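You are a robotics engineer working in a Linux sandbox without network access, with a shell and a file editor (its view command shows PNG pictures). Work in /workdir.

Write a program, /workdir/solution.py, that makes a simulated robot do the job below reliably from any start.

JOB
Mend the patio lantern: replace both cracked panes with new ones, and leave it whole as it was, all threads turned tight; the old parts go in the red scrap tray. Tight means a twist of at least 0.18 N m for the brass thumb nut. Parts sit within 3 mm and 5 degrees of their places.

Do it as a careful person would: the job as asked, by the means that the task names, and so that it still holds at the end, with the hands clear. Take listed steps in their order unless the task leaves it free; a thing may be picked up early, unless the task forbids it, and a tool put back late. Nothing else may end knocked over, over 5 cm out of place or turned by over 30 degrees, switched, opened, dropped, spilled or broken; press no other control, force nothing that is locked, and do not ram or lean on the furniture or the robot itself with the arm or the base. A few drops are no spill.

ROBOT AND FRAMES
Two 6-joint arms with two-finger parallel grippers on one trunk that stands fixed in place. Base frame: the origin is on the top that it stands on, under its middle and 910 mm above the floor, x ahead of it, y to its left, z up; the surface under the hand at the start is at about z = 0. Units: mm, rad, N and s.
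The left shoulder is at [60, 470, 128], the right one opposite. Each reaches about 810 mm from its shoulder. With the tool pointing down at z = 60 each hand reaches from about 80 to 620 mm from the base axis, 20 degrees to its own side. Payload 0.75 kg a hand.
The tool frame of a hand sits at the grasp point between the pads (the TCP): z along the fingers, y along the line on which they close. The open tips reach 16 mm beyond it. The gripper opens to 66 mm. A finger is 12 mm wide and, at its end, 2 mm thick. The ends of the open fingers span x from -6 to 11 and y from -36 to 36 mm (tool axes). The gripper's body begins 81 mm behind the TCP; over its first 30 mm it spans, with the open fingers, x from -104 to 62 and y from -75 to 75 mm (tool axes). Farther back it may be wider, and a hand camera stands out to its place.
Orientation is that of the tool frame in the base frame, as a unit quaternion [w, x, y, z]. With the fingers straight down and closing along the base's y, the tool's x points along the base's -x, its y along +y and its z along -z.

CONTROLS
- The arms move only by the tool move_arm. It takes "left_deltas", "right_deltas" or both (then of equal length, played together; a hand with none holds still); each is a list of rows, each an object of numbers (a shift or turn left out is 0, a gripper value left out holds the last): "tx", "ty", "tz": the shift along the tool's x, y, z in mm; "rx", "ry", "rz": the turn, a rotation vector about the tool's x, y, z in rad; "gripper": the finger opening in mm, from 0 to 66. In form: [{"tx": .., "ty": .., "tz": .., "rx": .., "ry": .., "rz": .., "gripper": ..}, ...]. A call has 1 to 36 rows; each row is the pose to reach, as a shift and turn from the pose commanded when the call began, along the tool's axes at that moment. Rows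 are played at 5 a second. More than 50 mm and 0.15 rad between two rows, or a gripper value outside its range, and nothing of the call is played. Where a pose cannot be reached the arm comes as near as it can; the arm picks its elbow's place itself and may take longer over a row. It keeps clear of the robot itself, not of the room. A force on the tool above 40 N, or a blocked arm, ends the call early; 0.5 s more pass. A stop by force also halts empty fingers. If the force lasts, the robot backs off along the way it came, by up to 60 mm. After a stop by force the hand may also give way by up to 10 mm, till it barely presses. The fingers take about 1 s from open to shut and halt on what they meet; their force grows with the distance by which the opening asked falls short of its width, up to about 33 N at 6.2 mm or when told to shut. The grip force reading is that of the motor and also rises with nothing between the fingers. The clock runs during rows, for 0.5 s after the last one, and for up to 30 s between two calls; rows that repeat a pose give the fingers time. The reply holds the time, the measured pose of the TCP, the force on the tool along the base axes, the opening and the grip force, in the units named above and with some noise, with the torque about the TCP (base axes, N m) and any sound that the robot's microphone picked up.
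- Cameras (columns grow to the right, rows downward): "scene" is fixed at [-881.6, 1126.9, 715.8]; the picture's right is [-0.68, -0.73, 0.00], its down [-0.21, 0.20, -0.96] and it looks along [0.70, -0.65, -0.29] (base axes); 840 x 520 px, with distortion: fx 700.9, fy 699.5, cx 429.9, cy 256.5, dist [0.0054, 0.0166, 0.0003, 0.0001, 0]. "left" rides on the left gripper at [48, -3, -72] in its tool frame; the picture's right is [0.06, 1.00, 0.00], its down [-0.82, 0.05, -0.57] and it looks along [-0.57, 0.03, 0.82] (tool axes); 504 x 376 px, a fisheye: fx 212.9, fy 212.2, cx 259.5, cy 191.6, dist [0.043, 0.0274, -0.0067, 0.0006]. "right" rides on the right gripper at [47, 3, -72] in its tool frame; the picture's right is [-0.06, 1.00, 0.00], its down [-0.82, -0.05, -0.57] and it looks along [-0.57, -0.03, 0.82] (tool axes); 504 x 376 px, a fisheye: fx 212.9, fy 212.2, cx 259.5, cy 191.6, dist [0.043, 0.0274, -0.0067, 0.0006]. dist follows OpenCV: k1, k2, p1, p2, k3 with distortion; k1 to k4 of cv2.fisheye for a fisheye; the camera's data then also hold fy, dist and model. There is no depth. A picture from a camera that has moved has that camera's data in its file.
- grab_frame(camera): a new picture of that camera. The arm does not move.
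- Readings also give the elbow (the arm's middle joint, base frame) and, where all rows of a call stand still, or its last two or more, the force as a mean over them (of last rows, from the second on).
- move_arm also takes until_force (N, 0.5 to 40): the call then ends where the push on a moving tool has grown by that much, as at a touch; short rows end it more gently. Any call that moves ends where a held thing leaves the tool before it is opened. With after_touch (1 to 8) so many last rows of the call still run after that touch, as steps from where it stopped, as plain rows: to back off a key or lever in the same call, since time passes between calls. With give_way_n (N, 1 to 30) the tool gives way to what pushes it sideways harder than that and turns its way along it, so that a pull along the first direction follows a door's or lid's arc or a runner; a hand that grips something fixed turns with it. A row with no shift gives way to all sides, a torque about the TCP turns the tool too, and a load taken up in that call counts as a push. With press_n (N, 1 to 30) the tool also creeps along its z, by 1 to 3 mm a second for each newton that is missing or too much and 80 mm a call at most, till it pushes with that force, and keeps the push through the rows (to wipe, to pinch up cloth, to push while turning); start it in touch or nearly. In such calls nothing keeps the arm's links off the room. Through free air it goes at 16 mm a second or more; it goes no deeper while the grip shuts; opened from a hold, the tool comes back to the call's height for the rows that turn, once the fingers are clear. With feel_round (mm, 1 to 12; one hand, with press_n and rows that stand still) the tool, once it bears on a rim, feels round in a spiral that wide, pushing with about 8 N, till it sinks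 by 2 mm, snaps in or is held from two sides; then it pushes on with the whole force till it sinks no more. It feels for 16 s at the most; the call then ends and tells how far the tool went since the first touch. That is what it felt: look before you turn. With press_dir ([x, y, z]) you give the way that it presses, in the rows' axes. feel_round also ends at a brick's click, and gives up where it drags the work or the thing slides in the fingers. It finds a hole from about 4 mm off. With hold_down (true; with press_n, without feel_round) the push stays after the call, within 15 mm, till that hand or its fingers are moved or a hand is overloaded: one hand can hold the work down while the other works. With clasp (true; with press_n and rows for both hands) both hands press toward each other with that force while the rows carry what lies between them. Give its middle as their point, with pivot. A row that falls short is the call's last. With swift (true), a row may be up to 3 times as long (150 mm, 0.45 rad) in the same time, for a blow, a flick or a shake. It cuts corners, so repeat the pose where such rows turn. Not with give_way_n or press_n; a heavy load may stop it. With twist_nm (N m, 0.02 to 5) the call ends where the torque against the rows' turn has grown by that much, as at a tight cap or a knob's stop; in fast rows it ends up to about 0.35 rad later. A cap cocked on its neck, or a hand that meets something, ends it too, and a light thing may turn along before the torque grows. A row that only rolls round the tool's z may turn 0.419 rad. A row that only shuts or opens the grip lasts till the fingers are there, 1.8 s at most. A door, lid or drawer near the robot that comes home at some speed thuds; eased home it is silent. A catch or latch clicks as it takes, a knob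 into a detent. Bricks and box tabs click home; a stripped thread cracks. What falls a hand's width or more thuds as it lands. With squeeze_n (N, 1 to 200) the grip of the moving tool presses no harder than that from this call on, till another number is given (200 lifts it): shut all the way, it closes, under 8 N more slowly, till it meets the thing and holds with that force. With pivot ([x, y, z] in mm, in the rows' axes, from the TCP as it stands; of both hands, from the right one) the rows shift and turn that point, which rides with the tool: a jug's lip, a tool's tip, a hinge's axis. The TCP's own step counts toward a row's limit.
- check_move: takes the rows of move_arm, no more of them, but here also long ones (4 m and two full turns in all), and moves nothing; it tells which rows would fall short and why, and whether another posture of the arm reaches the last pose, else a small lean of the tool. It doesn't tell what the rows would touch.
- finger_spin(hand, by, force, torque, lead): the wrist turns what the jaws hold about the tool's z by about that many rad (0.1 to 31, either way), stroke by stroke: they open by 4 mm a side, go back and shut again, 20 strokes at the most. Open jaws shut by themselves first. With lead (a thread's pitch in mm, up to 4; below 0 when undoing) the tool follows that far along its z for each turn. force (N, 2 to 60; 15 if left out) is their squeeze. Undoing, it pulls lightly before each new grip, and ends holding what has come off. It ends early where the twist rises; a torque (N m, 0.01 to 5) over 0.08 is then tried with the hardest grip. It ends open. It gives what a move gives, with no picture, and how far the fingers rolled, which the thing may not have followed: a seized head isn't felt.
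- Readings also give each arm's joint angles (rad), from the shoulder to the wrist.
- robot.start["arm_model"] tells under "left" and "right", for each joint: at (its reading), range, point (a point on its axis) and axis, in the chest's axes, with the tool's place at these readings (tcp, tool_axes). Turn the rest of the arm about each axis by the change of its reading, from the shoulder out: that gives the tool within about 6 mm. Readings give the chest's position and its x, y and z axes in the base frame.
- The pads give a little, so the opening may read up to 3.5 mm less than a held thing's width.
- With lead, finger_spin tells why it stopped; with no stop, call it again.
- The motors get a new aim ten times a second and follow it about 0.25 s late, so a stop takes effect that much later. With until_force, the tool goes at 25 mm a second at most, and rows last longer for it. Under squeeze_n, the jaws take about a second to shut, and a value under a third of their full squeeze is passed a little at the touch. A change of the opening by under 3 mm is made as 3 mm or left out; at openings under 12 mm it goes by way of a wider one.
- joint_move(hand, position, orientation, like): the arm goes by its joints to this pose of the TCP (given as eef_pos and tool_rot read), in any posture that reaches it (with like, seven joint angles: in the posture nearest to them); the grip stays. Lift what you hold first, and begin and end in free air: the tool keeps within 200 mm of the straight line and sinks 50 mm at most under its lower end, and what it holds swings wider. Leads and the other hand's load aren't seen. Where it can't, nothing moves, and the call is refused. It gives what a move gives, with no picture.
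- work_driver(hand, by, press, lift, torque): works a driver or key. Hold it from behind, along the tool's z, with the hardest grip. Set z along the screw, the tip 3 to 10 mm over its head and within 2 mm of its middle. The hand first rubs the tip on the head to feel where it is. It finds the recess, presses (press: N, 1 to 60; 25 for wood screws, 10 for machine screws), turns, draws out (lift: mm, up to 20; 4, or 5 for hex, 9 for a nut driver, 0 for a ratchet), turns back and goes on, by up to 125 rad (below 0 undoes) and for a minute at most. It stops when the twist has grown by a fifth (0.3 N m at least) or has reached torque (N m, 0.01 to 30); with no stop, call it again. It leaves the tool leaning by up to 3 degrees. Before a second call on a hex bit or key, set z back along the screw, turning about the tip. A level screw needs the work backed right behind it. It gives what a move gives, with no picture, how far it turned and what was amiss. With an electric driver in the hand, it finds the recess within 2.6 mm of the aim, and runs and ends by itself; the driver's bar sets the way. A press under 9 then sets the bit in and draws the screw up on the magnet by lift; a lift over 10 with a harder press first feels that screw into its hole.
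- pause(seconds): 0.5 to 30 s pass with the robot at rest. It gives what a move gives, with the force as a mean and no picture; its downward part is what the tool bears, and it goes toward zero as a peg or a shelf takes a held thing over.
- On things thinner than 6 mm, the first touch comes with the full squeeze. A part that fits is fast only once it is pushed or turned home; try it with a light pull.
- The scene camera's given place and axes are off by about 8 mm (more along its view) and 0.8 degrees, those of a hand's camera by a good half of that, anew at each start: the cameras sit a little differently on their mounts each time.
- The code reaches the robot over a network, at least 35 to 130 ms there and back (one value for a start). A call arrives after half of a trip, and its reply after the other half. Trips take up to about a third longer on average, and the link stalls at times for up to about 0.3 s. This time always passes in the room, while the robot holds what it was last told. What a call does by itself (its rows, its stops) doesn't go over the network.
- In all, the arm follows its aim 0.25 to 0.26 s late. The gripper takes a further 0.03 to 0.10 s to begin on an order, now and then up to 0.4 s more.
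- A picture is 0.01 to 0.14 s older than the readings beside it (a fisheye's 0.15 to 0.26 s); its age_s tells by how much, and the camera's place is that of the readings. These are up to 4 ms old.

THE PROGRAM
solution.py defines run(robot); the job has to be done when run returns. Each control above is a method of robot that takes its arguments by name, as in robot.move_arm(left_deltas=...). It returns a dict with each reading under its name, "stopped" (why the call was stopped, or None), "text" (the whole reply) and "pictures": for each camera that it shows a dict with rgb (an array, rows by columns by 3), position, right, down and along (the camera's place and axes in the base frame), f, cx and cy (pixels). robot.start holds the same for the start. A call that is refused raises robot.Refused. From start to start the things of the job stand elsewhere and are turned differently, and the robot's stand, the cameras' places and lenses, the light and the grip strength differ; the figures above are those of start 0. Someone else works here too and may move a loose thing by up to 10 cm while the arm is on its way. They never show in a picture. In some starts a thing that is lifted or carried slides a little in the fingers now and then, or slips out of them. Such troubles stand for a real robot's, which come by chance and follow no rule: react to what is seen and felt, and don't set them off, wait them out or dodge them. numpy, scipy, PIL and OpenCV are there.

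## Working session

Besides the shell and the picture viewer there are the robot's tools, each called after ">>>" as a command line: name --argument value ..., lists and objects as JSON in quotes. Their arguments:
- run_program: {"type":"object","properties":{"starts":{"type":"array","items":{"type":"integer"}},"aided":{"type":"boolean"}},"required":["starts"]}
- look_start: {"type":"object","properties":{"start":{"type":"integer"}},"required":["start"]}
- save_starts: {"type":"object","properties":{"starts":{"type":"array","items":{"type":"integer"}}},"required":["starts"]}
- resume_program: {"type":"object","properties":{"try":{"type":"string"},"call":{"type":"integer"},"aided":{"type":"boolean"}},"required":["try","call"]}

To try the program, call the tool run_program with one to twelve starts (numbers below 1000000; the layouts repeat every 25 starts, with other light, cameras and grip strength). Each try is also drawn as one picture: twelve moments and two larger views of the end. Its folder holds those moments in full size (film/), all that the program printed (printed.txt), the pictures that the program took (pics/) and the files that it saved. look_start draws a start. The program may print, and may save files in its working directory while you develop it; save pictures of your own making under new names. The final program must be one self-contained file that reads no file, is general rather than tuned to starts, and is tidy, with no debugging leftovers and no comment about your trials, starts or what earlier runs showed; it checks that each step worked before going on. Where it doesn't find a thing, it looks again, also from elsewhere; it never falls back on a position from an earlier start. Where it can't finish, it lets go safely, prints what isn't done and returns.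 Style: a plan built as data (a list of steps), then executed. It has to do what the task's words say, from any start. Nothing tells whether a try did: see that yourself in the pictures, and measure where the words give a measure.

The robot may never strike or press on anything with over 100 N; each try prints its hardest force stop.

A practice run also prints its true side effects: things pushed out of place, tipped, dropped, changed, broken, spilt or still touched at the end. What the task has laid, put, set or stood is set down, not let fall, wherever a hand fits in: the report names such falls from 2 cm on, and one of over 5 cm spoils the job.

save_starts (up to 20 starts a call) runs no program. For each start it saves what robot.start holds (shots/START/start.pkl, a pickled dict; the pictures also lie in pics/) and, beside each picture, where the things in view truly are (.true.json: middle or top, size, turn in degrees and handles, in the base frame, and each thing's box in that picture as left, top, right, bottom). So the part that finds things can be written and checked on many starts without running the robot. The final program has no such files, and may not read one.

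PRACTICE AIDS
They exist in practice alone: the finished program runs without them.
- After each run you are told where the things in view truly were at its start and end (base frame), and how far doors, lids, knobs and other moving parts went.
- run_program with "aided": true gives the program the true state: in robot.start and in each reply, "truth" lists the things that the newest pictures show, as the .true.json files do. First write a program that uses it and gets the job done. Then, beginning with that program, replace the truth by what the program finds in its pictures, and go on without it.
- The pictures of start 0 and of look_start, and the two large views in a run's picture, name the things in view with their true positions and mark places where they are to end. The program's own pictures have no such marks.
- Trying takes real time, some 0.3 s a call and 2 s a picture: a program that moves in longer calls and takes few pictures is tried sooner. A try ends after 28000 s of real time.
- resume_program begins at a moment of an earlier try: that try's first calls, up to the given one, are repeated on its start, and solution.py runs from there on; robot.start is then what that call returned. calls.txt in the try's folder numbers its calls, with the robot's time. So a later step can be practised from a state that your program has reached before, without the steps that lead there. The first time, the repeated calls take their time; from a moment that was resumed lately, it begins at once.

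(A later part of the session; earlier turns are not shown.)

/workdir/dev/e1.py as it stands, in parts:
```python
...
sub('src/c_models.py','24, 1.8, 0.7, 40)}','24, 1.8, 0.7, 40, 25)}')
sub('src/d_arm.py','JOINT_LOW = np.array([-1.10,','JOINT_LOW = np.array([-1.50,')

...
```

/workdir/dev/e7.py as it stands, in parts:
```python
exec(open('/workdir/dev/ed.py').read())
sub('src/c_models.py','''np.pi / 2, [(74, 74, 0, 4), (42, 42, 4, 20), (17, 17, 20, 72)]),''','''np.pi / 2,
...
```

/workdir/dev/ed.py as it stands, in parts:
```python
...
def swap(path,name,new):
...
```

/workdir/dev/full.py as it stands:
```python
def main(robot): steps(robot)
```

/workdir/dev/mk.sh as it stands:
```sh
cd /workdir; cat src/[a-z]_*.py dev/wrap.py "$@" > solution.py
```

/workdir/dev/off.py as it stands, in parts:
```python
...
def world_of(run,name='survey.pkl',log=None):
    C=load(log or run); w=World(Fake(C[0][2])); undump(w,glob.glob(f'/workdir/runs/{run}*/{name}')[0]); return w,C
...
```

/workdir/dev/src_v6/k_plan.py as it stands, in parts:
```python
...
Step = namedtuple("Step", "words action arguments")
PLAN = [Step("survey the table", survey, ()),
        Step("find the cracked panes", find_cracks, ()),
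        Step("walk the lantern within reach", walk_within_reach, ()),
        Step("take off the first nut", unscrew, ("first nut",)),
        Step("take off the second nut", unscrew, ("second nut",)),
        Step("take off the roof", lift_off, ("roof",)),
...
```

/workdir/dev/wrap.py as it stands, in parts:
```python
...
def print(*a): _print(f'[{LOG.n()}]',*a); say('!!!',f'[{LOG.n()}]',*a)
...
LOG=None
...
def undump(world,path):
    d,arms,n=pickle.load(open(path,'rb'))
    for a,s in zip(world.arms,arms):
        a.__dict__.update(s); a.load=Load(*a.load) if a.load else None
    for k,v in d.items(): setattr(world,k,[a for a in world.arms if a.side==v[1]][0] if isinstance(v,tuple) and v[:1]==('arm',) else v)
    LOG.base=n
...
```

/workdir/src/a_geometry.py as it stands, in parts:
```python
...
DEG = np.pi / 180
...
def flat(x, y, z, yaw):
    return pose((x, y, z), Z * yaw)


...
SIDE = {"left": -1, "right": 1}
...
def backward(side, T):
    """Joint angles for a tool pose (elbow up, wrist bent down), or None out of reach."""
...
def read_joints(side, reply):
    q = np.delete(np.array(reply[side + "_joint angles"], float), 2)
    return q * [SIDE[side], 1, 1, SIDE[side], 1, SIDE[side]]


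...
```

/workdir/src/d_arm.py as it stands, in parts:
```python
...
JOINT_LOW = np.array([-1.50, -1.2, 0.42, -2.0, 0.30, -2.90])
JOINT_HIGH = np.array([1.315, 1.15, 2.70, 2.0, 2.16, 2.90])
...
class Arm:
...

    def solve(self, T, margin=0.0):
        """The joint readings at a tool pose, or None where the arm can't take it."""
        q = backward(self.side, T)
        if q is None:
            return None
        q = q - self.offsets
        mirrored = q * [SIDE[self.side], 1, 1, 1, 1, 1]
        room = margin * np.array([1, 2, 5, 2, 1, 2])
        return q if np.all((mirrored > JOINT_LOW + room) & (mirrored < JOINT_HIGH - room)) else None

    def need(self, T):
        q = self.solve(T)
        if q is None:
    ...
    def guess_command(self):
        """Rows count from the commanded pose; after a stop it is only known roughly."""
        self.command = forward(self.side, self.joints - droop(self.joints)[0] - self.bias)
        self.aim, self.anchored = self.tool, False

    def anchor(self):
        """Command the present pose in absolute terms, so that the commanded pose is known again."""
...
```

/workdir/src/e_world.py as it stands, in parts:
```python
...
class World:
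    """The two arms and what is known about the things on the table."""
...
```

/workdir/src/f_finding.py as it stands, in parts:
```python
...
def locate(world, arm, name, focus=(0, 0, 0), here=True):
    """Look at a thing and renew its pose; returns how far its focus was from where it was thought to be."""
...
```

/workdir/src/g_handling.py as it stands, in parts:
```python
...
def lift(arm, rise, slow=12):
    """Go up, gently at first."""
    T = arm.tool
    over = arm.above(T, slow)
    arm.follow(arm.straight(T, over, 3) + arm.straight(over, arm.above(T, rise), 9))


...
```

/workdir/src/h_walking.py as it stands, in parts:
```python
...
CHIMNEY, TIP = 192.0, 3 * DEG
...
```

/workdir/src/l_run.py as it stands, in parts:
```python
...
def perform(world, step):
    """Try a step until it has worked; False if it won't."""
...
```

View /workdir/runs/042_start51/film.png

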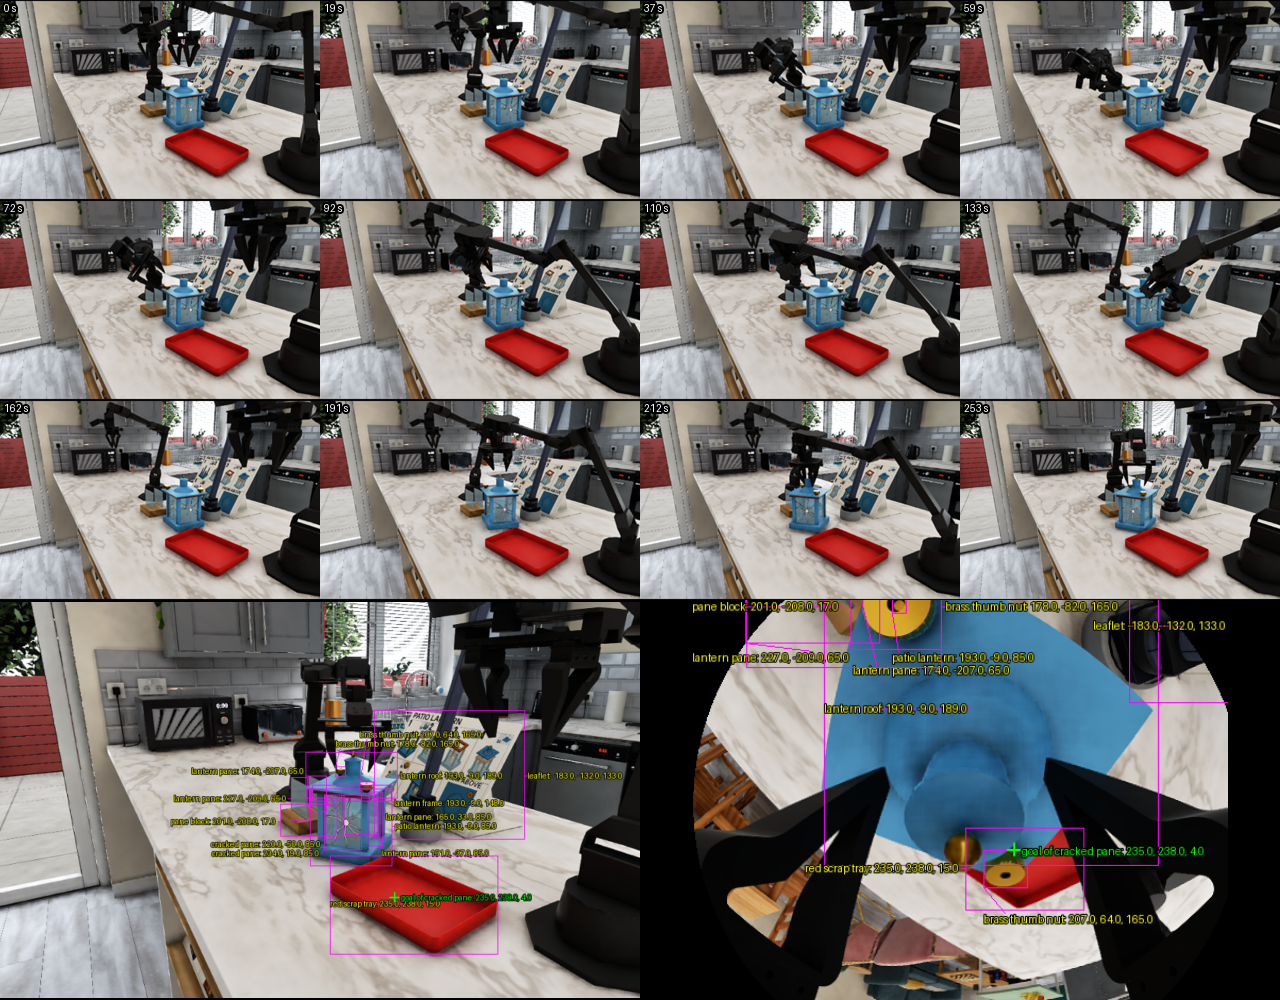

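```bash
cd /workdir && python - <<'E'
exec(open('dev/ed.py').read())
swap('src/d_arm.py','solve','''
    def solve(self, T, margin=0.0):
        """The joint readings at a tool pose, or None. An arm that has got past a limit may move on from there."""
        q = backward(self.side, T)
        if q is None:
            return None
        q = q - self.offsets
        wanted, now = np.array([q, read_joints(self.side, self.reply)]) * [SIDE[self.side], 1, 1, 1, 1, 1]
        room = margin * np.array([1, 2, 5, 2, 1, 2])
        low, high = np.minimum(JOINT_LOW, now - 0.006) + room, np.maximum(JOINT_HIGH, now + 0.006) - room
        return q if np.all((low < wanted) & (wanted < high)) else None
''')
E
sed -n '/def solve/,/def raised/p' src/d_arm.py; python dev/res.py 042_start51 2 3
```

```text
    def solve(self, T, margin=0.0):
        """The joint readings at a tool pose, or None. An arm that has got past a limit may move on from there."""
        q = backward(self.side, T)
        if q is None:
            return None
        q = q - self.offsets
        wanted, now = np.array([q, read_joints(self.side, self.reply)]) * [SIDE[self.side], 1, 1, 1, 1, 1]
        room = margin * np.array([1, 2, 5, 2, 1, 2])
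        low, high = np.minimum(JOINT_LOW, now - 0.006) + room, np.maximum(JOINT_HIGH, now + 0.006) - room
        return q if np.all((low < wanted) & (wanted < high)) else None

    def need(self, T):
        q = self.solve(T)
        if q is None:
            raise Trouble(f"the {self.side} arm can't reach {np.round(T[:3, 3])}")
        return q

    def raised(self, T, rise):
042_start51 ['=== STEP 2 call 64 t 141: walk the lantern within reach\n']
```

```bash
cd /workdir && cat > dev/x5.py <<'E'
def main(robot):
    w=World(robot); undump(w,'/workdir/runs/042_start51/step2.pkl'); LOG.base=108
    w.home=w.poses['lantern']
    for a in w.arms: a.reply=robot.start; a.guess_command()
    w.poses['lantern']=flat(189,-9,0.8,34*DEG)
    def go(w):
        a=w.arms[1]; a.anchor(); lift(a,62,30); locate(w,a,'lantern',Z*CHIMNEY)
    perform(w,Step('go',go,()))
    for i in (2,3): perform(w,PLAN[i])
E
sh dev/mk.sh dev/x5.py
```

```text
(no output)
```

>>> resume_program --try "042_start51" --call 108 --aided true

```text
start 51: the program ran to its end; ended at 499 s after 130 calls; force stops 0; side effects: none; picture: runs/043_start51/film.png
truly, at the start (base frame, mm): patio lantern middle [159.0, -4.0, 85.0], turned 84.0 degrees; lantern pane middle [227.0, -209.0, 65.0], turned 88.0 degrees; lantern pane middle [174.0, -207.0, 65.0], turned 88.0 degrees; lantern pane middle [110.0, 1.0, 85.0], turned 84.0 degrees; lantern pane middle [154.0, -53.0, 85.0], turned 174.0 degrees; lantern frame middle [159.0, -4.0, 148.0], turned 84.0 degrees; lantern roof middle [159.0, -4.0, 189.0], turned 84.0 degrees; brass thumb nut middle [206.0, -61.0, 165.0], turned 84.0 degrees; brass thumb nut middle [112.0, 54.0, 165.0], turned 84.0 degrees; cracked pane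 middle [209.0, -9.0, 85.0], turned 84.0 degrees; cracked pane middle [164.0, 46.0, 85.0], turned 174.0 degrees; scrap tray top [235.0, 238.0, 4.0], turned 100.0 degrees; red scrap tray middle [235.0, 238.0, 15.0], turned 100.0 degrees; pane block middle [201.0, -208.0, 17.0], turned 88.0 degrees
truly, at the end (base frame, mm): patio lantern middle [234.0, -61.0, 85.0], turned -5.0 degrees; lantern pane middle [227.0, -209.0, 65.0], turned 88.0 degrees; lantern pane middle [174.0, -207.0, 65.0], turned 88.0 degrees; lantern pane middle [238.0, -11.0, 85.0], turned -5.0 degrees; lantern pane middle [184.0, -56.0, 85.0], turned 85.0 degrees; lantern frame middle [234.0, -61.0, 148.0], turned -5.0 degrees; lantern roof middle [234.0, -61.0, 189.0], turned -5.0 degrees; brass thumb nut middle [177.0, -109.0, 165.0], turned -5.0 degrees; brass thumb nut middle [423.0, -170.0, 9.0], turned -55.0 degrees; cracked pane middle [230.0, -111.0, 85.0], turned -5.0 degrees; cracked pane middle [283.0, -65.0, 85.0], turned 85.0 degrees; scrap tray top [235.0, 238.0, 4.0], turned 100.0 degrees; pane block middle [201.0, -208.0, 17.0], turned 88.0 degrees; red scrap tray middle [235.0, 238.0, 15.0], turned 100.0 degrees
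[123] walk the lantern within reach: the left arm was stopped on its way
```

```bash
cd /workdir && cut -c1-260 runs/043_start51/out.txt | head -50; python - <<'E'
exec(open('/workdir/dev/off.py').read())
w,C=world_of('042_start51','step2.pkl',log='043_start51')
for i in range(10,20):
    n,k,r=C[i]
    print(108+i,n,[ (x,len(y) if isinstance(y,list) else y) for x,y in k.items()], r.get('left_joint angles'), r.get('left_eef_pos'), r.get('left_contact_force'), r.get('stopped'))
E
```

```text
[112 t254] recognise right lantern (190.7,-8.0,1.1 yaw 33.4 tilt 0.2) q 0.95 n 248 <patio lantern [193.0, -9.0, 85.0] 34.0 0> 
[113 t259] plan_walk [(-1, -1, -24), (-1, -1, -24), (1, -1, 12)] 
[113 t259] plan_walk [(-1, -1, -24), (-1, -1, -24), (1, -1, 12)] 
[113 t259] plan_walk [(-1, -1, -24), (-1, -1, -24), (1, -1, 12)] 
[117 t268] recognise left lantern (189.9,-10.6,0.6 yaw 33.7 tilt 0.3) q 0.99 n 200 <patio lantern [193.0, -9.0, 85.0] 34.0 0> 
[120 t274] approach left lantern at (190.0,-9.7,192.6 yaw -131.3 tilt 10.0) err [ 0.3   0.08 -0.74 -0.01  0.12  0.02] q [-1.25  0.43  1.09 -0.14  1.51  1.01] 
   # 123 move_arm ['stopped in row 1 (left hand): the held thing left the tool; the commanded pose is now the measured one']
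!!! [123] walk the lantern within reach: the left arm was stopped on its way
[127 t291] plan_walk [(1, -1, 12), (-1, -1, -36), (-1, 1, -12)] 
[127 t291] plan_walk [(1, -1, 12), (-1, -1, -36), (-1, 1, -12)] 
[127 t291] plan_walk [(1, -1, 12), (-1, -1, -36), (-1, 1, -12)] 
[130 t298] recognise right lantern (190.1,-8.8,1.1 yaw 33.8 tilt 0.2) q 0.87 n 231 <patio lantern [192.0, -9.0, 85.0] 34.0 0> 
[133 t305] approach right lantern at (189.6,-8.5,193.1 yaw 18.8 tilt 10.0) err [-0.34  0.44 -0.05 -0.11  0.06 -0.21] q [1.26 0.53 0.93 0.11 1.77 0.87] 
[143 t322] recognise right lantern (190.2,-26.5,1.1 yaw 45.1 tilt 0.2) q 0.86 n 223 <patio lantern [192.0, -26.0, 85.0] 45.0 0> 
[143 t322] pivot [ 68. -68.   0.] 12 -> (189.8,-25.8,1.1 yaw 45.1 tilt 0.0) 
[143 t322] plan_walk [(-1, -1, -41), (-1, 1, -12)] 
[146 t325] recognise right lantern (190.5,-26.1,1.3 yaw 45.1 tilt 0.2) q 0.86 n 227 <patio lantern [192.0, -26.0, 85.0] 45.0 0> 
[148 t330] approach right lantern at (190.0,-25.6,193.3 yaw 30.1 tilt 10.0) err [-0.01 -0.51 -0.8  -0.2   0.08 -0.07] q [1.25 0.48 1.02 0.08 1.76 0.67] 
[162 t353] recognise right lantern (242.7,-53.1,1.2 yaw 5.7 tilt 0.4) q 0.85 n 227 <patio lantern [245.0, -52.0, 85.0] 6.0 0> 
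[162 t353] pivot [-68. -68.  -0.] -41 -> (242.2,-51.9,1.2 yaw 5.7 tilt 0.0) 
[162 t353] plan_walk [(-1, 1, -9)] 
[165 t358] recognise right lantern (243.1,-51.4,1.4 yaw 5.7 tilt 0.2) q 0.96 n 242 <patio lantern [245.0, -52.0, 85.0] 6.0 0> 
[171 t369] approach right lantern at (242.3,-51.6,193.4 yaw 65.7 tilt 0.0) err [ 0.27 -0.53 -0.9  -0.08  0.08  0.03] q [ 1.17  0.35  1.21 -0.04  1.57 -0.05] 
[181 t386] recognise right lantern (230.5,-59.3,1.3 yaw -3.7 tilt 0.2) q 0.98 n 254 <patio lantern [233.0, -59.0, 85.0] -3.0 0> 
[181 t386] pivot [-68.  68.  -0.] -9 -> (229.7,-59.1,1.3 yaw -3.7 tilt 0.0) 
[181 t386] plan_walk [] 
[185 t396] recognise right lantern (229.0,-59.9,1.6 yaw -3.7 tilt 0.3) q 0.97 n 201 <patio lantern [233.0, -59.0, 85.0] -3.0 0> 
[186 t399] approach right lantern at (285.0,-10.0,176.8 yaw -96.5 tilt 0.0) err [-0.2   0.16 -0.33  0.24  0.3  -0.09] q [ 1.13  0.58  0.89 -0.03  1.65  2.74] 
[188 t404] felt_place [ 0.03 -1.24] grip [ 0.04 -0.22] end [ 0.73 -0.92] 
[193 t415] felt_place [ 0.43 -1.49] grip [ 0.49 -0.39] end [ 1.18 -1.18] 
[197 t425] felt_place [1.19 0.68] grip [1.35 0.4 ] end [1.05 0.71] 
[201 t435] felt_place [ 0.02 -0.36] grip [-0.05 -0.77] end [-0.05 -0.48] 
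[206 t447] felt_place [ 0.45 -0.57] grip [0.53 0.09] end [1.84 0.38] 
[210 t457] felt_place [0.16 0.01] grip [ 0.17 -0.13] end [-0.03 -0.13] 
[217 t471] felt_place [ 0.31 -0.35] grip [0.41 0.45] end [ 0.4  -0.34] 
[218 t472] comes_free True -2.4 
[219 t473] seize right first nut F [-2.4 -3.9 -4. ] o 23.2 
[220 t475] free_place right first nut (420.0,-170.0,0.0 yaw 150.0 tilt 0.0) lean 0 
[223 t482] measure_load True first nut in hand [-0.31 -0.1  17.38 -0.21  0.1   0.  ] 
[224 t483] descend True z 31.4 miss [-0.51  0.29  0.47] bear 1.6 F [0.7 1.8 1.7] o 23.2 
[233 t492] descend False z 7.4 miss [-0.92 -0.19 11.88] bear 12.5 F [ 1.7  1.9 12.5] o 23.2 
[233 t492] touch_down 1.9 at (419.1,-170.2,1.9 yaw 149.7 tilt 0.0) 
[238 t499] match_nut right d 147 s 0.97 (418.4,-169.5,0.0 yaw 0.0 tilt 0.0) mid [ 418.36 -169.48    8.5 ] <brass thumb nut [177.0, -109.0, 165.0] -5.0 0> <brass thumb nut [423.0, -170.0, 9.0] -55.0 0> 
118 move_arm [('left_deltas', 15)] [1.25, 0.428, 0.0, 1.1, 0.138, 1.51, -1.011] [191.2, -12.3, 192.7] [-1.0, 2.6, -1.7] None
119 move_arm [('left_deltas', 4)] [1.251, 0.428, 0.0, 1.089, 0.138, 1.515, -1.011] [191.4, -13.3, 196.1] [-0.6, 0.6, -2.3] None
120 move_arm [('left_deltas', 4)] [1.251, 0.428, 0.0, 1.094, 0.138, 1.513, -1.011] [191.1, -12.6, 194.2] [0.4, -2.5, 1.3] None
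121 move_arm [('left_deltas', 2), ('squeeze_n', 200)] [1.25, 0.428, 0.0, 1.093, 0.138, 1.517, -1.011] [191.1, -12.4, 194.8] [0.4, -0.7, 2.2] None
122 move_arm [('left_deltas', 8)] [1.293, 0.504, 0.0, 0.935, 0.127, 1.611, -0.974] [175.6, -29.8, 203.2] [-5.2, 11.7, -3.6] None
123 move_arm [('left_deltas', 1)] [1.306, 0.508, 0.0, 0.922, 0.141, 1.606, -0.977] [168.1, -35.5, 206.3] [0.2, 2.1, -1.5] stopped in row 1 (left hand): the held thing left the tool; the commanded pose is now the measured one
124 joint_move [('hand', 'left'), ('position', 3), ('orientation', 4), ('like', 7)] [1.306, 0.508, 0.0, 0.922, 0.141, 1.602, -0.977] [168.5, -35.9, 206.1] [2.0, -3.9, 2.0] None
125 move_arm [('left_deltas', 2), ('squeeze_n', 200)] [1.306, 0.508, 0.0, 0.922, 0.141, 1.604, -0.977] [168.3, -35.4, 206.1] [1.2, -3.7, 1.1] None
126 move_arm [('left_deltas', 16)] [1.306, 0.569, 0.0, 0.653, 0.145, 1.806, -0.949] [168.1, -34.9, 254.8] [-1.2, 2.4, -2.2] None
127 move_arm [('left_deltas', 29)] [0.005, -0.3, 0.0, 1.511, -0.012, 1.916, 0.035] [311.8, 470.8, 338.2] [-0.5, 1.0, -2.6] None
```

```bash
cd /workdir && cp -r src dev/src_v7 && sh dev/mk.sh dev/full.py
```

```text
(no output)
```

>>> run_program --starts '[62,63,64,65,66,67,68,69,70,71,72,73]' --aided true

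```text
start 62: the program ran to its end; ended at 1424 s after 738 calls; force stops 0; side effects: none; picture: runs/044_start62/film.png
truly, at the start (base frame, mm): patio lantern middle [233.0, -57.0, 85.0], turned 27.0 degrees; lantern pane middle [256.0, -287.0, 65.0], turned 71.0 degrees; lantern pane middle [206.0, -270.0, 65.0], turned 71.0 degrees; lantern pane middle [210.0, -12.0, 85.0], turned 27.0 degrees; lantern pane middle [188.0, -79.0, 85.0], turned 117.0 degrees; lantern frame middle [233.0, -57.0, 148.0], turned 27.0 degrees; lantern roof middle [233.0, -57.0, 189.0], turned 27.0 degrees; brass thumb nut middle [210.0, -127.0, 165.0], turned 27.0 degrees; brass thumb nut middle [256.0, 14.0, 165.0], turned 27.0 degrees; cracked pane middle [256.0, -101.0, 85.0], turned 27.0 degrees; cracked pane middle [277.0, -34.0, 85.0], turned 117.0 degrees; scrap tray top [216.0, 200.0, 4.0], turned 71.0 degrees; pane block middle [231.0, -279.0, 17.0], turned 71.0 degrees; red scrap tray middle [216.0, 200.0, 15.0], turned 71.0 degrees
truly, at the end (base frame, mm): patio lantern middle [223.0, -73.0, 85.0], turned 15.0 degrees; lantern pane middle [272.0, -60.0, 85.0], turned -75.0 degrees; lantern pane middle [235.0, -121.0, 85.0], turned 15.0 degrees; lantern pane middle [210.0, -25.0, 85.0], turned 15.0 degrees; lantern pane middle [174.0, -86.0, 85.0], turned 105.0 degrees; lantern frame middle [223.0, -72.0, 148.0], turned 15.0 degrees; lantern roof middle [223.0, -72.0, 189.0], turned 15.0 degrees; brass thumb nut middle [185.0, -137.0, 165.0], turned -37.0 degrees; brass thumb nut middle [260.0, -9.0, 165.0], turned -70.0 degrees; cracked pane middle [208.0, 172.0, 6.0], turned -39.0 degrees; cracked pane middle [204.0, 158.0, 9.0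], turned 131.0 degrees; scrap tray top [216.0, 200.0, 4.0], turned 71.0 degrees; pane block middle [230.0, -278.0, 17.0], turned 71.0 degrees; red scrap tray middle [216.0, 200.0, 15.0], turned 71.0 degrees

start 63: the program ran to its end; ended at 1423 s after 769 calls; force stops 0; side effects: none; picture: runs/044_start63/film.png
truly, at the start (base frame, mm): patio lantern middle [192.0, -18.0, 85.0], turned 59.0 degrees; lantern pane middle [316.0, -205.0, 65.0], turned 118.0 degrees; lantern pane middle [269.0, -230.0, 65.0], turned 118.0 degrees; lantern pane middle [150.0, 8.0, 85.0], turned 59.0 degrees; lantern pane middle [167.0, -61.0, 85.0], turned 149.0 degrees; lantern frame middle [192.0, -18.0, 148.0], turned 59.0 degrees; lantern roof middle [192.0, -18.0, 189.0], turned 59.0 degrees; brass thumb nut middle [211.0, -90.0, 165.0], turned 59.0 degrees; brass thumb nut middle [174.0, 54.0, 165.0], turned 59.0 degrees; cracked pane middle [235.0, -44.0, 85.0], turned 59.0 degrees; cracked pane middle [218.0, 25.0, 85.0], turned 149.0 degrees; scrap tray top [303.0, 216.0, 4.0], turned 91.0 degrees; pane block middle [293.0, -218.0, 17.0], turned 118.0 degrees; red scrap tray middle [303.0, 216.0, 15.0], turned 91.0 degrees
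truly, at the end (base frame, mm): patio lantern middle [185.0, -14.0, 85.0], turned 61.0 degrees; lantern pane middle [209.0, 30.0, 85.0], turned -29.0 degrees; lantern pane middle [230.0, -38.0, 85.0], turned 61.0 degrees; lantern pane middle [142.0, 11.0, 85.0], turned 61.0 degrees; lantern pane middle [161.0, -57.0, 85.0], turned 151.0 degrees; lantern frame middle [185.0, -13.0, 148.0], turned 61.0 degrees; lantern roof middle [185.0, -13.0, 189.0], turned 61.0 degrees; brass thumb nut middle [205.0, -85.0, 165.0], turned -62.0 degrees; brass thumb nut middle [165.0, 58.0, 165.0], turned 24.0 degrees; cracked pane middle [310.0, 240.0, 6.0], turned -10.0 degrees; cracked pane middle [309.0, 255.0, 9.0], turned 156.0 degrees; scrap tray top [303.0, 217.0, 4.0], turned 91.0 degrees; pane block middle [294.0, -217.0, 17.0], turned 118.0 degrees; red scrap tray middle [303.0, 217.0, 15.0], turned 91.0 degrees

start 64: the program ran to its end; ended at 1730 s after 938 calls; force stops 0; side effects: none; picture: runs/044_start64/film.png
truly, at the start (base frame, mm): patio lantern middle [156.0, 52.0, 85.0], turned -72.0 degrees; lantern pane middle [218.0, 254.0, 65.0], turned -68.0 degrees; lantern pane middle [267.0, 274.0, 65.0], turned -68.0 degrees; lantern pane middle [204.0, 68.0, 85.0], turned -72.0 degrees; lantern pane middle [140.0, 100.0, 85.0], turned 18.0 degrees; lantern frame middle [156.0, 52.0, 148.0], turned -72.0 degrees; lantern roof middle [156.0, 52.0, 189.0], turned -72.0 degrees; brass thumb nut middle [90.0, 86.0, 165.0], turned -72.0 degrees; brass thumb nut middle [223.0, 19.0, 165.0], turned -72.0 degrees; cracked pane middle [109.0, 37.0, 85.0], turned -72.0 degrees; cracked pane middle [172.0, 5.0, 85.0], turned 18.0 degrees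; scrap tray top [274.0, -200.0, 4.0], turned -67.0 degrees; pane block middle [243.0, 264.0, 17.0], turned -68.0 degrees; red scrap tray middle [274.0, -200.0, 15.0], turned -67.0 degrees; leaflet middle [702.0, 169.0, 133.0], turned -84.0 degrees
truly, at the end (base frame, mm): patio lantern middle [164.0, 46.0, 85.0], turned -68.0 degrees; lantern pane middle [117.0, 27.0, 85.0], turned -68.0 degrees; lantern pane middle [183.0, -1.0, 85.0], turned -158.0 degrees; lantern pane middle [209.0, 65.0, 85.0], turned -67.0 degrees; lantern pane middle [144.0, 92.0, 85.0], turned 22.0 degrees; lantern frame middle [164.0, 45.0, 148.0], turned -68.0 degrees; lantern roof middle [165.0, 45.0, 189.0], turned -68.0 degrees; brass thumb nut middle [95.0, 74.0, 165.0], turned -153.0 degrees; brass thumb nut middle [232.0, 17.0, 165.0], turned -143.0 degrees; cracked pane middle [262.0, -179.0, 6.0], turned -139.0 degrees; cracked pane middle [258.0, -165.0, 9.0], turned 54.0 degrees; scrap tray top [274.0, -200.0, 4.0], turned -67.0 degrees; pane block middle [297.0, 291.0, 17.0], turned -42.0 degrees; red scrap tray middle [274.0, -200.0, 15.0], turned -67.0 degrees
[506] put back the frame: the fingers have missed the frame

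start 65: the program ran to its end; ended at 963 s after 429 calls; force stops 0; side effects: cracked pane is still touched; picture: runs/044_start65/film.png
truly, at the start (base frame, mm): patio lantern middle [287.0, 113.0, 85.0], turned 91.0 degrees; lantern pane middle [239.0, -107.0, 65.0], turned 110.0 degrees; lantern pane middle [189.0, -125.0, 65.0], turned 110.0 degrees; lantern pane middle [237.0, 112.0, 85.0], turned 91.0 degrees; lantern pane middle [288.0, 63.0, 85.0], turned -179.0 degrees; lantern frame middle [287.0, 113.0, 148.0], turned 91.0 degrees; lantern roof middle [287.0, 113.0, 189.0], turned 91.0 degrees; brass thumb nut middle [341.0, 62.0, 165.0], turned 91.0 degrees; brass thumb nut middle [233.0, 164.0, 165.0], turned 91.0 degrees; cracked pane middle [337.0, 115.0, 85.0], turned 91.0 degrees; cracked pane middle [286.0, 163.0, 85.0], turned -179.0 degrees; scrap tray top [256.0, 338.0, 4.0], turned 82.0 degrees; red scrap tray middle [256.0, 338.0, 15.0], turned 82.0 degrees
truly, at the end (base frame, mm): patio lantern middle [359.0, -91.0, 85.0], turned -66.0 degrees; lantern pane middle [239.0, -107.0, 65.0], turned 110.0 degrees; lantern pane middle [189.0, -125.0, 65.0], turned 110.0 degrees; lantern pane middle [405.0, -71.0, 85.0], turned -66.0 degrees; lantern pane middle [339.0, -45.0, 85.0], turned 24.0 degrees; lantern frame middle [299.0, -582.0, 5.0], turned -150.0 degrees; lantern roof middle [378.0, -392.0, 36.0], turned -90.0 degrees; brass thumb nut middle [248.0, -301.0, 9.0], turned -99.0 degrees; brass thumb nut middle [378.0, -692.0, 9.0], turned 170.0 degrees; cracked pane middle [328.0, -17.0, 402.0], turned -90.0 degrees; cracked pane middle [379.0, -136.0, 85.0], turned 24.0 degrees; scrap tray top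 [256.0, 338.0, 4.0], turned 82.0 degrees; pane block middle [214.0, -116.0, 17.0], turned 110.0 degrees
[355] scrap the first cracked pane: the fingers have missed the pane
[365] scrap the first cracked pane: the fingers have missed the pane
[375] scrap the first cracked pane: the fingers have missed the pane
[409] scrap the first cracked pane: the fingers have missed the pane
[419] scrap the first cracked pane: the fingers have missed the pane
[429] scrap the first cracked pane: the fingers have missed the pane
[429] GAVE UP at 7

start 66: the program ran to its end; ended at 1620 s after 919 calls; force stops 0; side effects: none; picture: runs/044_start66/film.png
truly, at the start (base frame, mm): patio lantern middle [198.0, -3.0, 85.0], turned 64.0 degrees; lantern pane middle [224.0, -246.0, 65.0], turned 85.0 degrees; lantern pane middle [171.0, -241.0, 65.0], turned 85.0 degrees; lantern pane middle [153.0, 19.0, 85.0], turned 64.0 degrees; lantern pane middle [176.0, -48.0, 85.0], turned 154.0 degrees; lantern frame middle [198.0, -3.0, 148.0], turned 64.0 degrees; lantern roof middle [198.0, -3.0, 189.0], turned 64.0 degrees; brass thumb nut middle [222.0, -73.0, 165.0], turned 64.0 degrees; brass thumb nut middle [173.0, 67.0, 165.0], turned 64.0 degrees; cracked pane middle [243.0, -24.0, 85.0], turned 64.0 degrees; cracked pane middle [219.0, 42.0, 85.0], turned 154.0 degrees; scrap tray top [188.0, 245.0, 4.0], turned 90.0 degrees; red scrap tray middle [188.0, 245.0, 15.0], turned 90.0 degrees; pane block middle [198.0, -244.0, 17.0], turned 85.0 degrees
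truly, at the end (base frame, mm): patio lantern middle [207.0, -14.0, 85.0], turned 59.0 degrees; lantern pane middle [233.0, 29.0, 85.0], turned -31.0 degrees; lantern pane middle [250.0, -39.0, 85.0], turned 59.0 degrees; lantern pane middle [164.0, 11.0, 85.0], turned 59.0 degrees; lantern pane middle [182.0, -57.0, 85.0], turned 149.0 degrees; lantern frame middle [207.0, -15.0, 148.0], turned 59.0 degrees; lantern roof middle [208.0, -15.0, 189.0], turned 59.0 degrees; brass thumb nut middle [226.0, -86.0, 165.0], turned -50.0 degrees; brass thumb nut middle [189.0, 58.0, 165.0], turned 24.0 degrees; cracked pane middle [188.0, 281.0, 6.0], turned 5.0 degrees; cracked pane middle [192.0, 222.0, 8.0], turned 146.0 degrees; scrap tray top [188.0, 245.0, 4.0], turned 90.0 degrees; pane block middle [199.0, -244.0, 17.0], turned 85.0 degrees; red scrap tray middle [188.0, 245.0, 15.0], turned 90.0 degrees
[569] put back the frame: the fingers have missed the frame

start 67: the program ran to its end; ended at 1516 s after 784 calls; force stops 0; side effects: none; picture: runs/044_start67/film.png
truly, at the start (base frame, mm): patio lantern middle [191.0, -31.0, 85.0], turned 1.0 degrees; lantern pane middle [284.0, -280.0, 65.0], turned 101.0 degrees; lantern pane middle [232.0, -290.0, 65.0], turned 101.0 degrees; lantern pane middle [190.0, 19.0, 85.0], turned 1.0 degrees; lantern pane middle [141.0, -32.0, 85.0], turned 91.0 degrees; lantern frame middle [191.0, -31.0, 148.0], turned 1.0 degrees; lantern roof middle [191.0, -31.0, 189.0], turned 1.0 degrees; brass thumb nut middle [140.0, -84.0, 165.0], turned 1.0 degrees; brass thumb nut middle [243.0, 23.0, 165.0], turned 1.0 degrees; cracked pane middle [192.0, -81.0, 85.0], turned 1.0 degrees; cracked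 pane middle [241.0, -29.0, 85.0], turned 91.0 degrees; scrap tray top [279.0, 214.0, 4.0], turned 90.0 degrees; pane block middle [258.0, -285.0, 17.0], turned 101.0 degrees; red scrap tray middle [279.0, 214.0, 15.0], turned 90.0 degrees
truly, at the end (base frame, mm): patio lantern middle [198.0, -30.0, 85.0], turned 5.0 degrees; lantern pane middle [247.0, -26.0, 85.0], turned -85.0 degrees; lantern pane middle [203.0, -79.0, 85.0], turned 5.0 degrees; lantern pane middle [193.0, 20.0, 85.0], turned 5.0 degrees; lantern pane middle [148.0, -35.0, 85.0], turned 95.0 degrees; lantern frame middle [197.0, -31.0, 148.0], turned 5.0 degrees; lantern roof middle [197.0, -31.0, 189.0], turned 5.0 degrees; brass thumb nut middle [150.0, -87.0, 165.0], turned -111.0 degrees; brass thumb nut middle [245.0, 27.0, 165.0], turned -75.0 degrees; cracked pane middle [278.0, 182.0, 6.0], turned -15.0 degrees; cracked pane middle [280.0, 187.0, 9.0], turned 146.0 degrees; scrap tray top [279.0, 214.0, 4.0], turned 90.0 degrees; pane block middle [259.0, -285.0, 17.0], turned 101.0 degrees; red scrap tray middle [279.0, 214.0, 15.0], turned 90.0 degrees

start 68: the program ran to its end; ended at 1487 s after 804 calls; force stops 0; side effects: none; picture: runs/044_start68/film.png
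truly, at the start (base frame, mm): patio lantern middle [75.0, 234.0, 85.0], turned -138.0 degrees; lantern pane middle [223.0, 463.0, 64.0], turned -88.0 degrees; lantern pane middle [281.0, 465.0, 65.0], turned -88.0 degrees; lantern pane middle [109.0, 197.0, 85.0], turned -138.0 degrees; lantern pane middle [113.0, 268.0, 85.0], turned -48.0 degrees; lantern frame middle [75.0, 234.0, 148.0], turned -138.0 degrees; lantern roof middle [75.0, 234.0, 189.0], turned -138.0 degrees; brass thumb nut middle [79.0, 309.0, 165.0], turned -138.0 degrees; brass thumb nut middle [72.0, 160.0, 165.0], turned -138.0 degrees; cracked pane middle [42.0, 272.0, 85.0], turned -138.0 degrees; cracked pane middle [38.0, 201.0, 85.0], turned -48.0 degrees; scrap tray top [204.0, -67.0, 4.0], turned -92.0 degrees; pane block middle [253.0, 464.0, 17.0], turned -88.0 degrees
truly, at the end (base frame, mm): patio lantern middle [83.0, 239.0, 85.0], turned -136.0 degrees; lantern pane middle [48.0, 275.0, 85.0], turned -136.0 degrees; lantern pane middle [48.0, 204.0, 85.0], turned 134.0 degrees; lantern pane middle [118.0, 203.0, 85.0], turned -136.0 degrees; lantern pane middle [119.0, 274.0, 85.0], turned -46.0 degrees; lantern frame middle [83.0, 238.0, 148.0], turned -136.0 degrees; lantern roof middle [83.0, 238.0, 189.0], turned -136.0 degrees; brass thumb nut middle [84.0, 313.0, 165.0], turned 163.0 degrees; brass thumb nut middle [82.0, 165.0, 165.0], turned 140.0 degrees; cracked pane middle [215.0, -89.0, 6.0], turned -22.0 degrees; cracked pane middle [213.0, -95.0, 9.0], turned 145.0 degrees; scrap tray top [204.0, -66.0, 4.0], turned -92.0 degrees; pane block middle [256.0, 464.0, 17.0], turned -88.0 degrees

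start 69: the program ran to its end; ended at 1534 s after 824 calls; force stops 0; side effects: none; picture: runs/044_start69/film.png
truly, at the start (base frame, mm): patio lantern middle [185.0, -18.0, 85.0], turned 42.0 degrees; lantern pane middle [259.0, -291.0, 65.0], turned 63.0 degrees; lantern pane middle [211.0, -268.0, 65.0], turned 63.0 degrees; lantern pane middle [151.0, 20.0, 85.0], turned 42.0 degrees; lantern pane middle [148.0, -51.0, 85.0], turned 132.0 degrees; lantern frame middle [185.0, -18.0, 148.0], turned 42.0 degrees; lantern roof middle [185.0, -18.0, 189.0], turned 42.0 degrees; brass thumb nut middle [181.0, -92.0, 165.0], turned 42.0 degrees; brass thumb nut middle [189.0, 57.0, 165.0], turned 42.0 degrees; cracked pane middle [218.0, -55.0, 85.0], turned 42.0 degrees; cracked pane middle [222.0, 16.0, 85.0], turned 132.0 degrees; scrap tray top [294.0, 261.0, 4.0], turned 122.0 degrees; pane block middle [235.0, -279.0, 17.0], turned 63.0 degrees; red scrap tray middle [294.0, 261.0, 15.0], turned 122.0 degrees
truly, at the end (base frame, mm): patio lantern middle [186.0, -20.0, 85.0], turned 41.0 degrees; lantern pane middle [224.0, 12.0, 85.0], turned -49.0 degrees; lantern pane middle [219.0, -57.0, 85.0], turned 41.0 degrees; lantern pane middle [152.0, 17.0, 85.0], turned 41.0 degrees; lantern pane middle [149.0, -54.0, 85.0], turned 131.0 degrees; lantern frame middle [187.0, -20.0, 148.0], turned 42.0 degrees; lantern roof middle [187.0, -20.0, 189.0], turned 41.0 degrees; brass thumb nut middle [181.0, -94.0, 165.0], turned -113.0 degrees; brass thumb nut middle [191.0, 54.0, 165.0], turned -149.0 degrees; cracked pane middle [285.0, 283.0, 6.0], turned 21.0 degrees; cracked pane middle [315.0, 236.0, 8.0], turned 166.0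 degrees; scrap tray top [294.0, 261.0, 4.0], turned 122.0 degrees; pane block middle [284.0, -301.0, 17.0], turned 40.0 degrees; red scrap tray middle [294.0, 261.0, 15.0], turned 122.0 degrees

start 70: the program ran to its end; ended at 1443 s after 782 calls; force stops 0; side effects: none; picture: runs/044_start70/film.png
truly, at the start (base frame, mm): patio lantern middle [153.0, -75.0, 85.0], turned 114.0 degrees; lantern pane middle [209.0, -328.0, 65.0], turned 82.0 degrees; lantern pane middle [156.0, -320.0, 65.0], turned 82.0 degrees; lantern pane middle [108.0, -95.0, 85.0], turned 114.0 degrees; lantern pane middle [174.0, -121.0, 85.0], turned -156.0 degrees; lantern frame middle [153.0, -75.0, 148.0], turned 114.0 degrees; lantern roof middle [153.0, -75.0, 189.0], turned 114.0 degrees; brass thumb nut middle [223.0, -102.0, 165.0], turned 114.0 degrees; brass thumb nut middle [84.0, -48.0, 165.0], turned 114.0 degrees; cracked pane middle [199.0, -55.0, 85.0], turned 114.0 degrees; cracked pane middle [133.0, -29.0, 85.0], turned -156.0 degrees; scrap tray top [203.0, 217.0, 4.0], turned 61.0 degrees; pane block middle [183.0, -324.0, 17.0], turned 82.0 degrees; red scrap tray middle [203.0, 217.0, 15.0], turned 61.0 degrees
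truly, at the end (base frame, mm): patio lantern middle [154.0, -81.0, 85.0], turned 110.0 degrees; lantern pane middle [137.0, -35.0, 85.0], turned 20.0 degrees; lantern pane middle [201.0, -64.0, 85.0], turned 110.0 degrees; lantern pane middle [108.0, -98.0, 85.0], turned 110.0 degrees; lantern pane middle [172.0, -128.0, 85.0], turned -160.0 degrees; lantern frame middle [154.0, -82.0, 148.0], turned 110.0 degrees; lantern roof middle [154.0, -81.0, 189.0], turned 110.0 degrees; brass thumb nut middle [222.0, -112.0, 165.0], turned 50.0 degrees; brass thumb nut middle [87.0, -50.0, 165.0], turned 90.0 degrees; cracked pane middle [188.0, 194.0, 6.0], turned -49.0 degrees; cracked pane middle [185.0, 182.0, 9.0], turned 113.0 degrees; scrap tray top [202.0, 217.0, 4.0], turned 61.0 degrees; pane block middle [198.0, -317.0, 17.0], turned 70.0 degrees; red scrap tray middle [202.0, 217.0, 15.0], turned 61.0 degrees

start 71: the program ran to its end; ended at 1677 s after 894 calls; force stops 0; side effects: none; picture: runs/044_start71/film.png
truly, at the start (base frame, mm): patio lantern middle [226.0, 47.0, 85.0], turned -173.0 degrees; lantern pane middle [239.0, 278.0, 65.0], turned -108.0 degrees; lantern pane middle [290.0, 262.0, 65.0], turned -108.0 degrees; lantern pane middle [232.0, -3.0, 85.0], turned -173.0 degrees; lantern pane middle [275.0, 53.0, 85.0], turned -83.0 degrees; lantern frame middle [226.0, 47.0, 148.0], turned -173.0 degrees; lantern roof middle [226.0, 47.0, 189.0], turned -173.0 degrees; brass thumb nut middle [271.0, 106.0, 165.0], turned -173.0 degrees; brass thumb nut middle [180.0, -12.0, 165.0], turned -173.0 degrees; cracked pane middle [219.0, 96.0, 85.0], turned -173.0 degrees; cracked pane middle [176.0, 40.0,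 85.0], turned -83.0 degrees; scrap tray top [295.0, -204.0, 4.0], turned -58.0 degrees; pane block middle [265.0, 270.0, 17.0], turned -108.0 degrees; red scrap tray middle [295.0, -204.0, 15.0], turned -58.0 degrees
truly, at the end (base frame, mm): patio lantern middle [231.0, 38.0, 85.0], turned -171.0 degrees; lantern pane middle [224.0, 87.0, 85.0], turned -171.0 degrees; lantern pane middle [182.0, 30.0, 85.0], turned 99.0 degrees; lantern pane middle [239.0, -11.0, 85.0], turned -171.0 degrees; lantern pane middle [280.0, 46.0, 85.0], turned -81.0 degrees; lantern frame middle [231.0, 38.0, 148.0], turned -171.0 degrees; lantern roof middle [232.0, 37.0, 189.0], turned -171.0 degrees; brass thumb nut middle [274.0, 98.0, 165.0], turned 125.0 degrees; brass thumb nut middle [188.0, -22.0, 165.0], turned 86.0 degrees; cracked pane middle [283.0, -182.0, 6.0], turned -127.0 degrees; cracked pane middle [275.0, -173.0, 9.0], turned -129.0 degrees; scrap tray top [295.0, -203.0, 4.0], turned -58.0 degrees; pane block middle [265.0, 270.0, 17.0], turned -107.0 degrees; red scrap tray middle [295.0, -203.0, 15.0], turned -58.0 degrees
[579] put back the frame: the frame has slipped out of the fingers

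start 72: the program ran to its end; ended at 1191 s after 624 calls; force stops 0; side effects: none; picture: runs/044_start72/film.png
truly, at the start (base frame, mm): patio lantern middle [220.0, -55.0, 85.0], turned 92.0 degrees; lantern pane middle [248.0, -353.0, 65.0], turned 58.0 degrees; lantern pane middle [203.0, -325.0, 65.0], turned 58.0 degrees; lantern pane middle [170.0, -57.0, 85.0], turned 92.0 degrees; lantern pane middle [221.0, -105.0, 85.0], turned -178.0 degrees; lantern frame middle [220.0, -55.0, 148.0], turned 92.0 degrees; lantern roof middle [220.0, -55.0, 189.0], turned 92.0 degrees; brass thumb nut middle [274.0, -106.0, 165.0], turned 92.0 degrees; brass thumb nut middle [165.0, -4.0, 165.0], turned 92.0 degrees; cracked pane middle [269.0, -53.0, 85.0], turned 92.0 degrees; cracked pane middle [218.0, -5.0, 85.0], turned -178.0 degrees; scrap tray top [220.0, 202.0, 4.0], turned 57.0 degrees; pane block middle [225.0, -339.0, 17.0], turned 58.0 degrees; red scrap tray middle [220.0, 202.0, 15.0], turned 57.0 degrees
truly, at the end (base frame, mm): patio lantern middle [241.0, -106.0, 85.0], turned 54.0 degrees; lantern pane middle [271.0, -65.0, 85.0], turned -36.0 degrees; lantern pane middle [282.0, -136.0, 85.0], turned 54.0 degrees; lantern pane middle [201.0, -77.0, 85.0], turned 54.0 degrees; lantern pane middle [212.0, -147.0, 85.0], turned 144.0 degrees; lantern frame middle [242.0, -107.0, 148.0], turned 54.0 degrees; lantern roof middle [242.0, -107.0, 189.0], turned 54.0 degrees; brass thumb nut middle [72.0, -724.0, 12.0], turned -123.0 degrees; cracked pane middle [202.0, 171.0, 6.0], turned -53.0 degrees; cracked pane middle [198.0, 164.0, 9.0], turned 114.0 degrees; scrap tray top [220.0, 202.0, 4.0], turned 57.0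 degrees; red scrap tray middle [220.0, 202.0, 15.0], turned 57.0 degrees
[459] put back the frame: the frame has slipped out of the fingers
[592] put back the first nut: the first nut has slipped out of the fingers
[616] put back the first nut: the right arm was stopped on its way
[618] put back the first nut: the right arm was stopped on its way
[620] put back the first nut: the right arm was stopped on its way
[622] put back the first nut: the right arm was stopped on its way
[624] put back the first nut: the right arm was stopped on its way
[624] GAVE UP at 13

start 73: the program ran to its end; ended at 1551 s after 592 calls; force stops 0; side effects: none; picture: runs/044_start73/film.png
truly, at the start (base frame, mm): patio lantern middle [229.0, 9.0, 85.0], turned 74.0 degrees; lantern pane middle [224.0, -214.0, 65.0], turned 90.0 degrees; lantern pane middle [171.0, -214.0, 65.0], turned 90.0 degrees; lantern pane middle [181.0, 23.0, 85.0], turned 74.0 degrees; lantern pane middle [215.0, -39.0, 85.0], turned 164.0 degrees; lantern frame middle [229.0, 9.0, 148.0], turned 74.0 degrees; lantern roof middle [229.0, 9.0, 189.0], turned 74.0 degrees; brass thumb nut middle [265.0, -56.0, 165.0], turned 74.0 degrees; brass thumb nut middle [193.0, 74.0, 165.0], turned 74.0 degrees; cracked pane middle [277.0, -5.0, 85.0], turned 74.0 degrees; cracked pane middle [243.0, 57.0, 85.0], turned 164.0 degrees; scrap tray top [264.0, 302.0, 4.0], turned 79.0 degrees; pane block middle [197.0, -214.0, 17.0], turned 90.0 degrees; red scrap tray middle [264.0, 302.0, 15.0], turned 79.0 degrees
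truly, at the end (base frame, mm): patio lantern middle [229.0, 9.0, 85.0], turned 74.0 degrees; lantern pane middle [224.0, -214.0, 65.0], turned 90.0 degrees; lantern pane middle [171.0, -214.0, 65.0], turned 90.0 degrees; lantern pane middle [181.0, 23.0, 85.0], turned 74.0 degrees; lantern pane middle [215.0, -39.0, 85.0], turned 164.0 degrees; lantern frame middle [229.0, 9.0, 148.0], turned 74.0 degrees; lantern roof middle [229.0, 9.0, 189.0], turned 74.0 degrees; brass thumb nut middle [265.0, -56.0, 165.0], turned 74.0 degrees; brass thumb nut middle [193.0, 74.0, 165.0], turned 74.0 degrees; cracked pane middle [277.0, -5.0, 85.0], turned 74.0 degrees; cracked pane middle [243.0, 57.0, 85.0], turned 164.0 degrees; scrap tray top [264.0, 302.0, 4.0], turned 79.0 degrees; red scrap tray middle [264.0, 302.0, 15.0], turned 79.0 degrees
[89] survey the table: the lantern has not been seen well enough
[184] survey the table: the lantern has not been seen well enough
[282] survey the table: the lantern has not been seen well enough
[387] survey the table: the lantern has not been seen well enough
[485] survey the table: the lantern has not been seen well enough
[592] survey the table: the lantern has not been seen well enough
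[592] GAVE UP at 0
```

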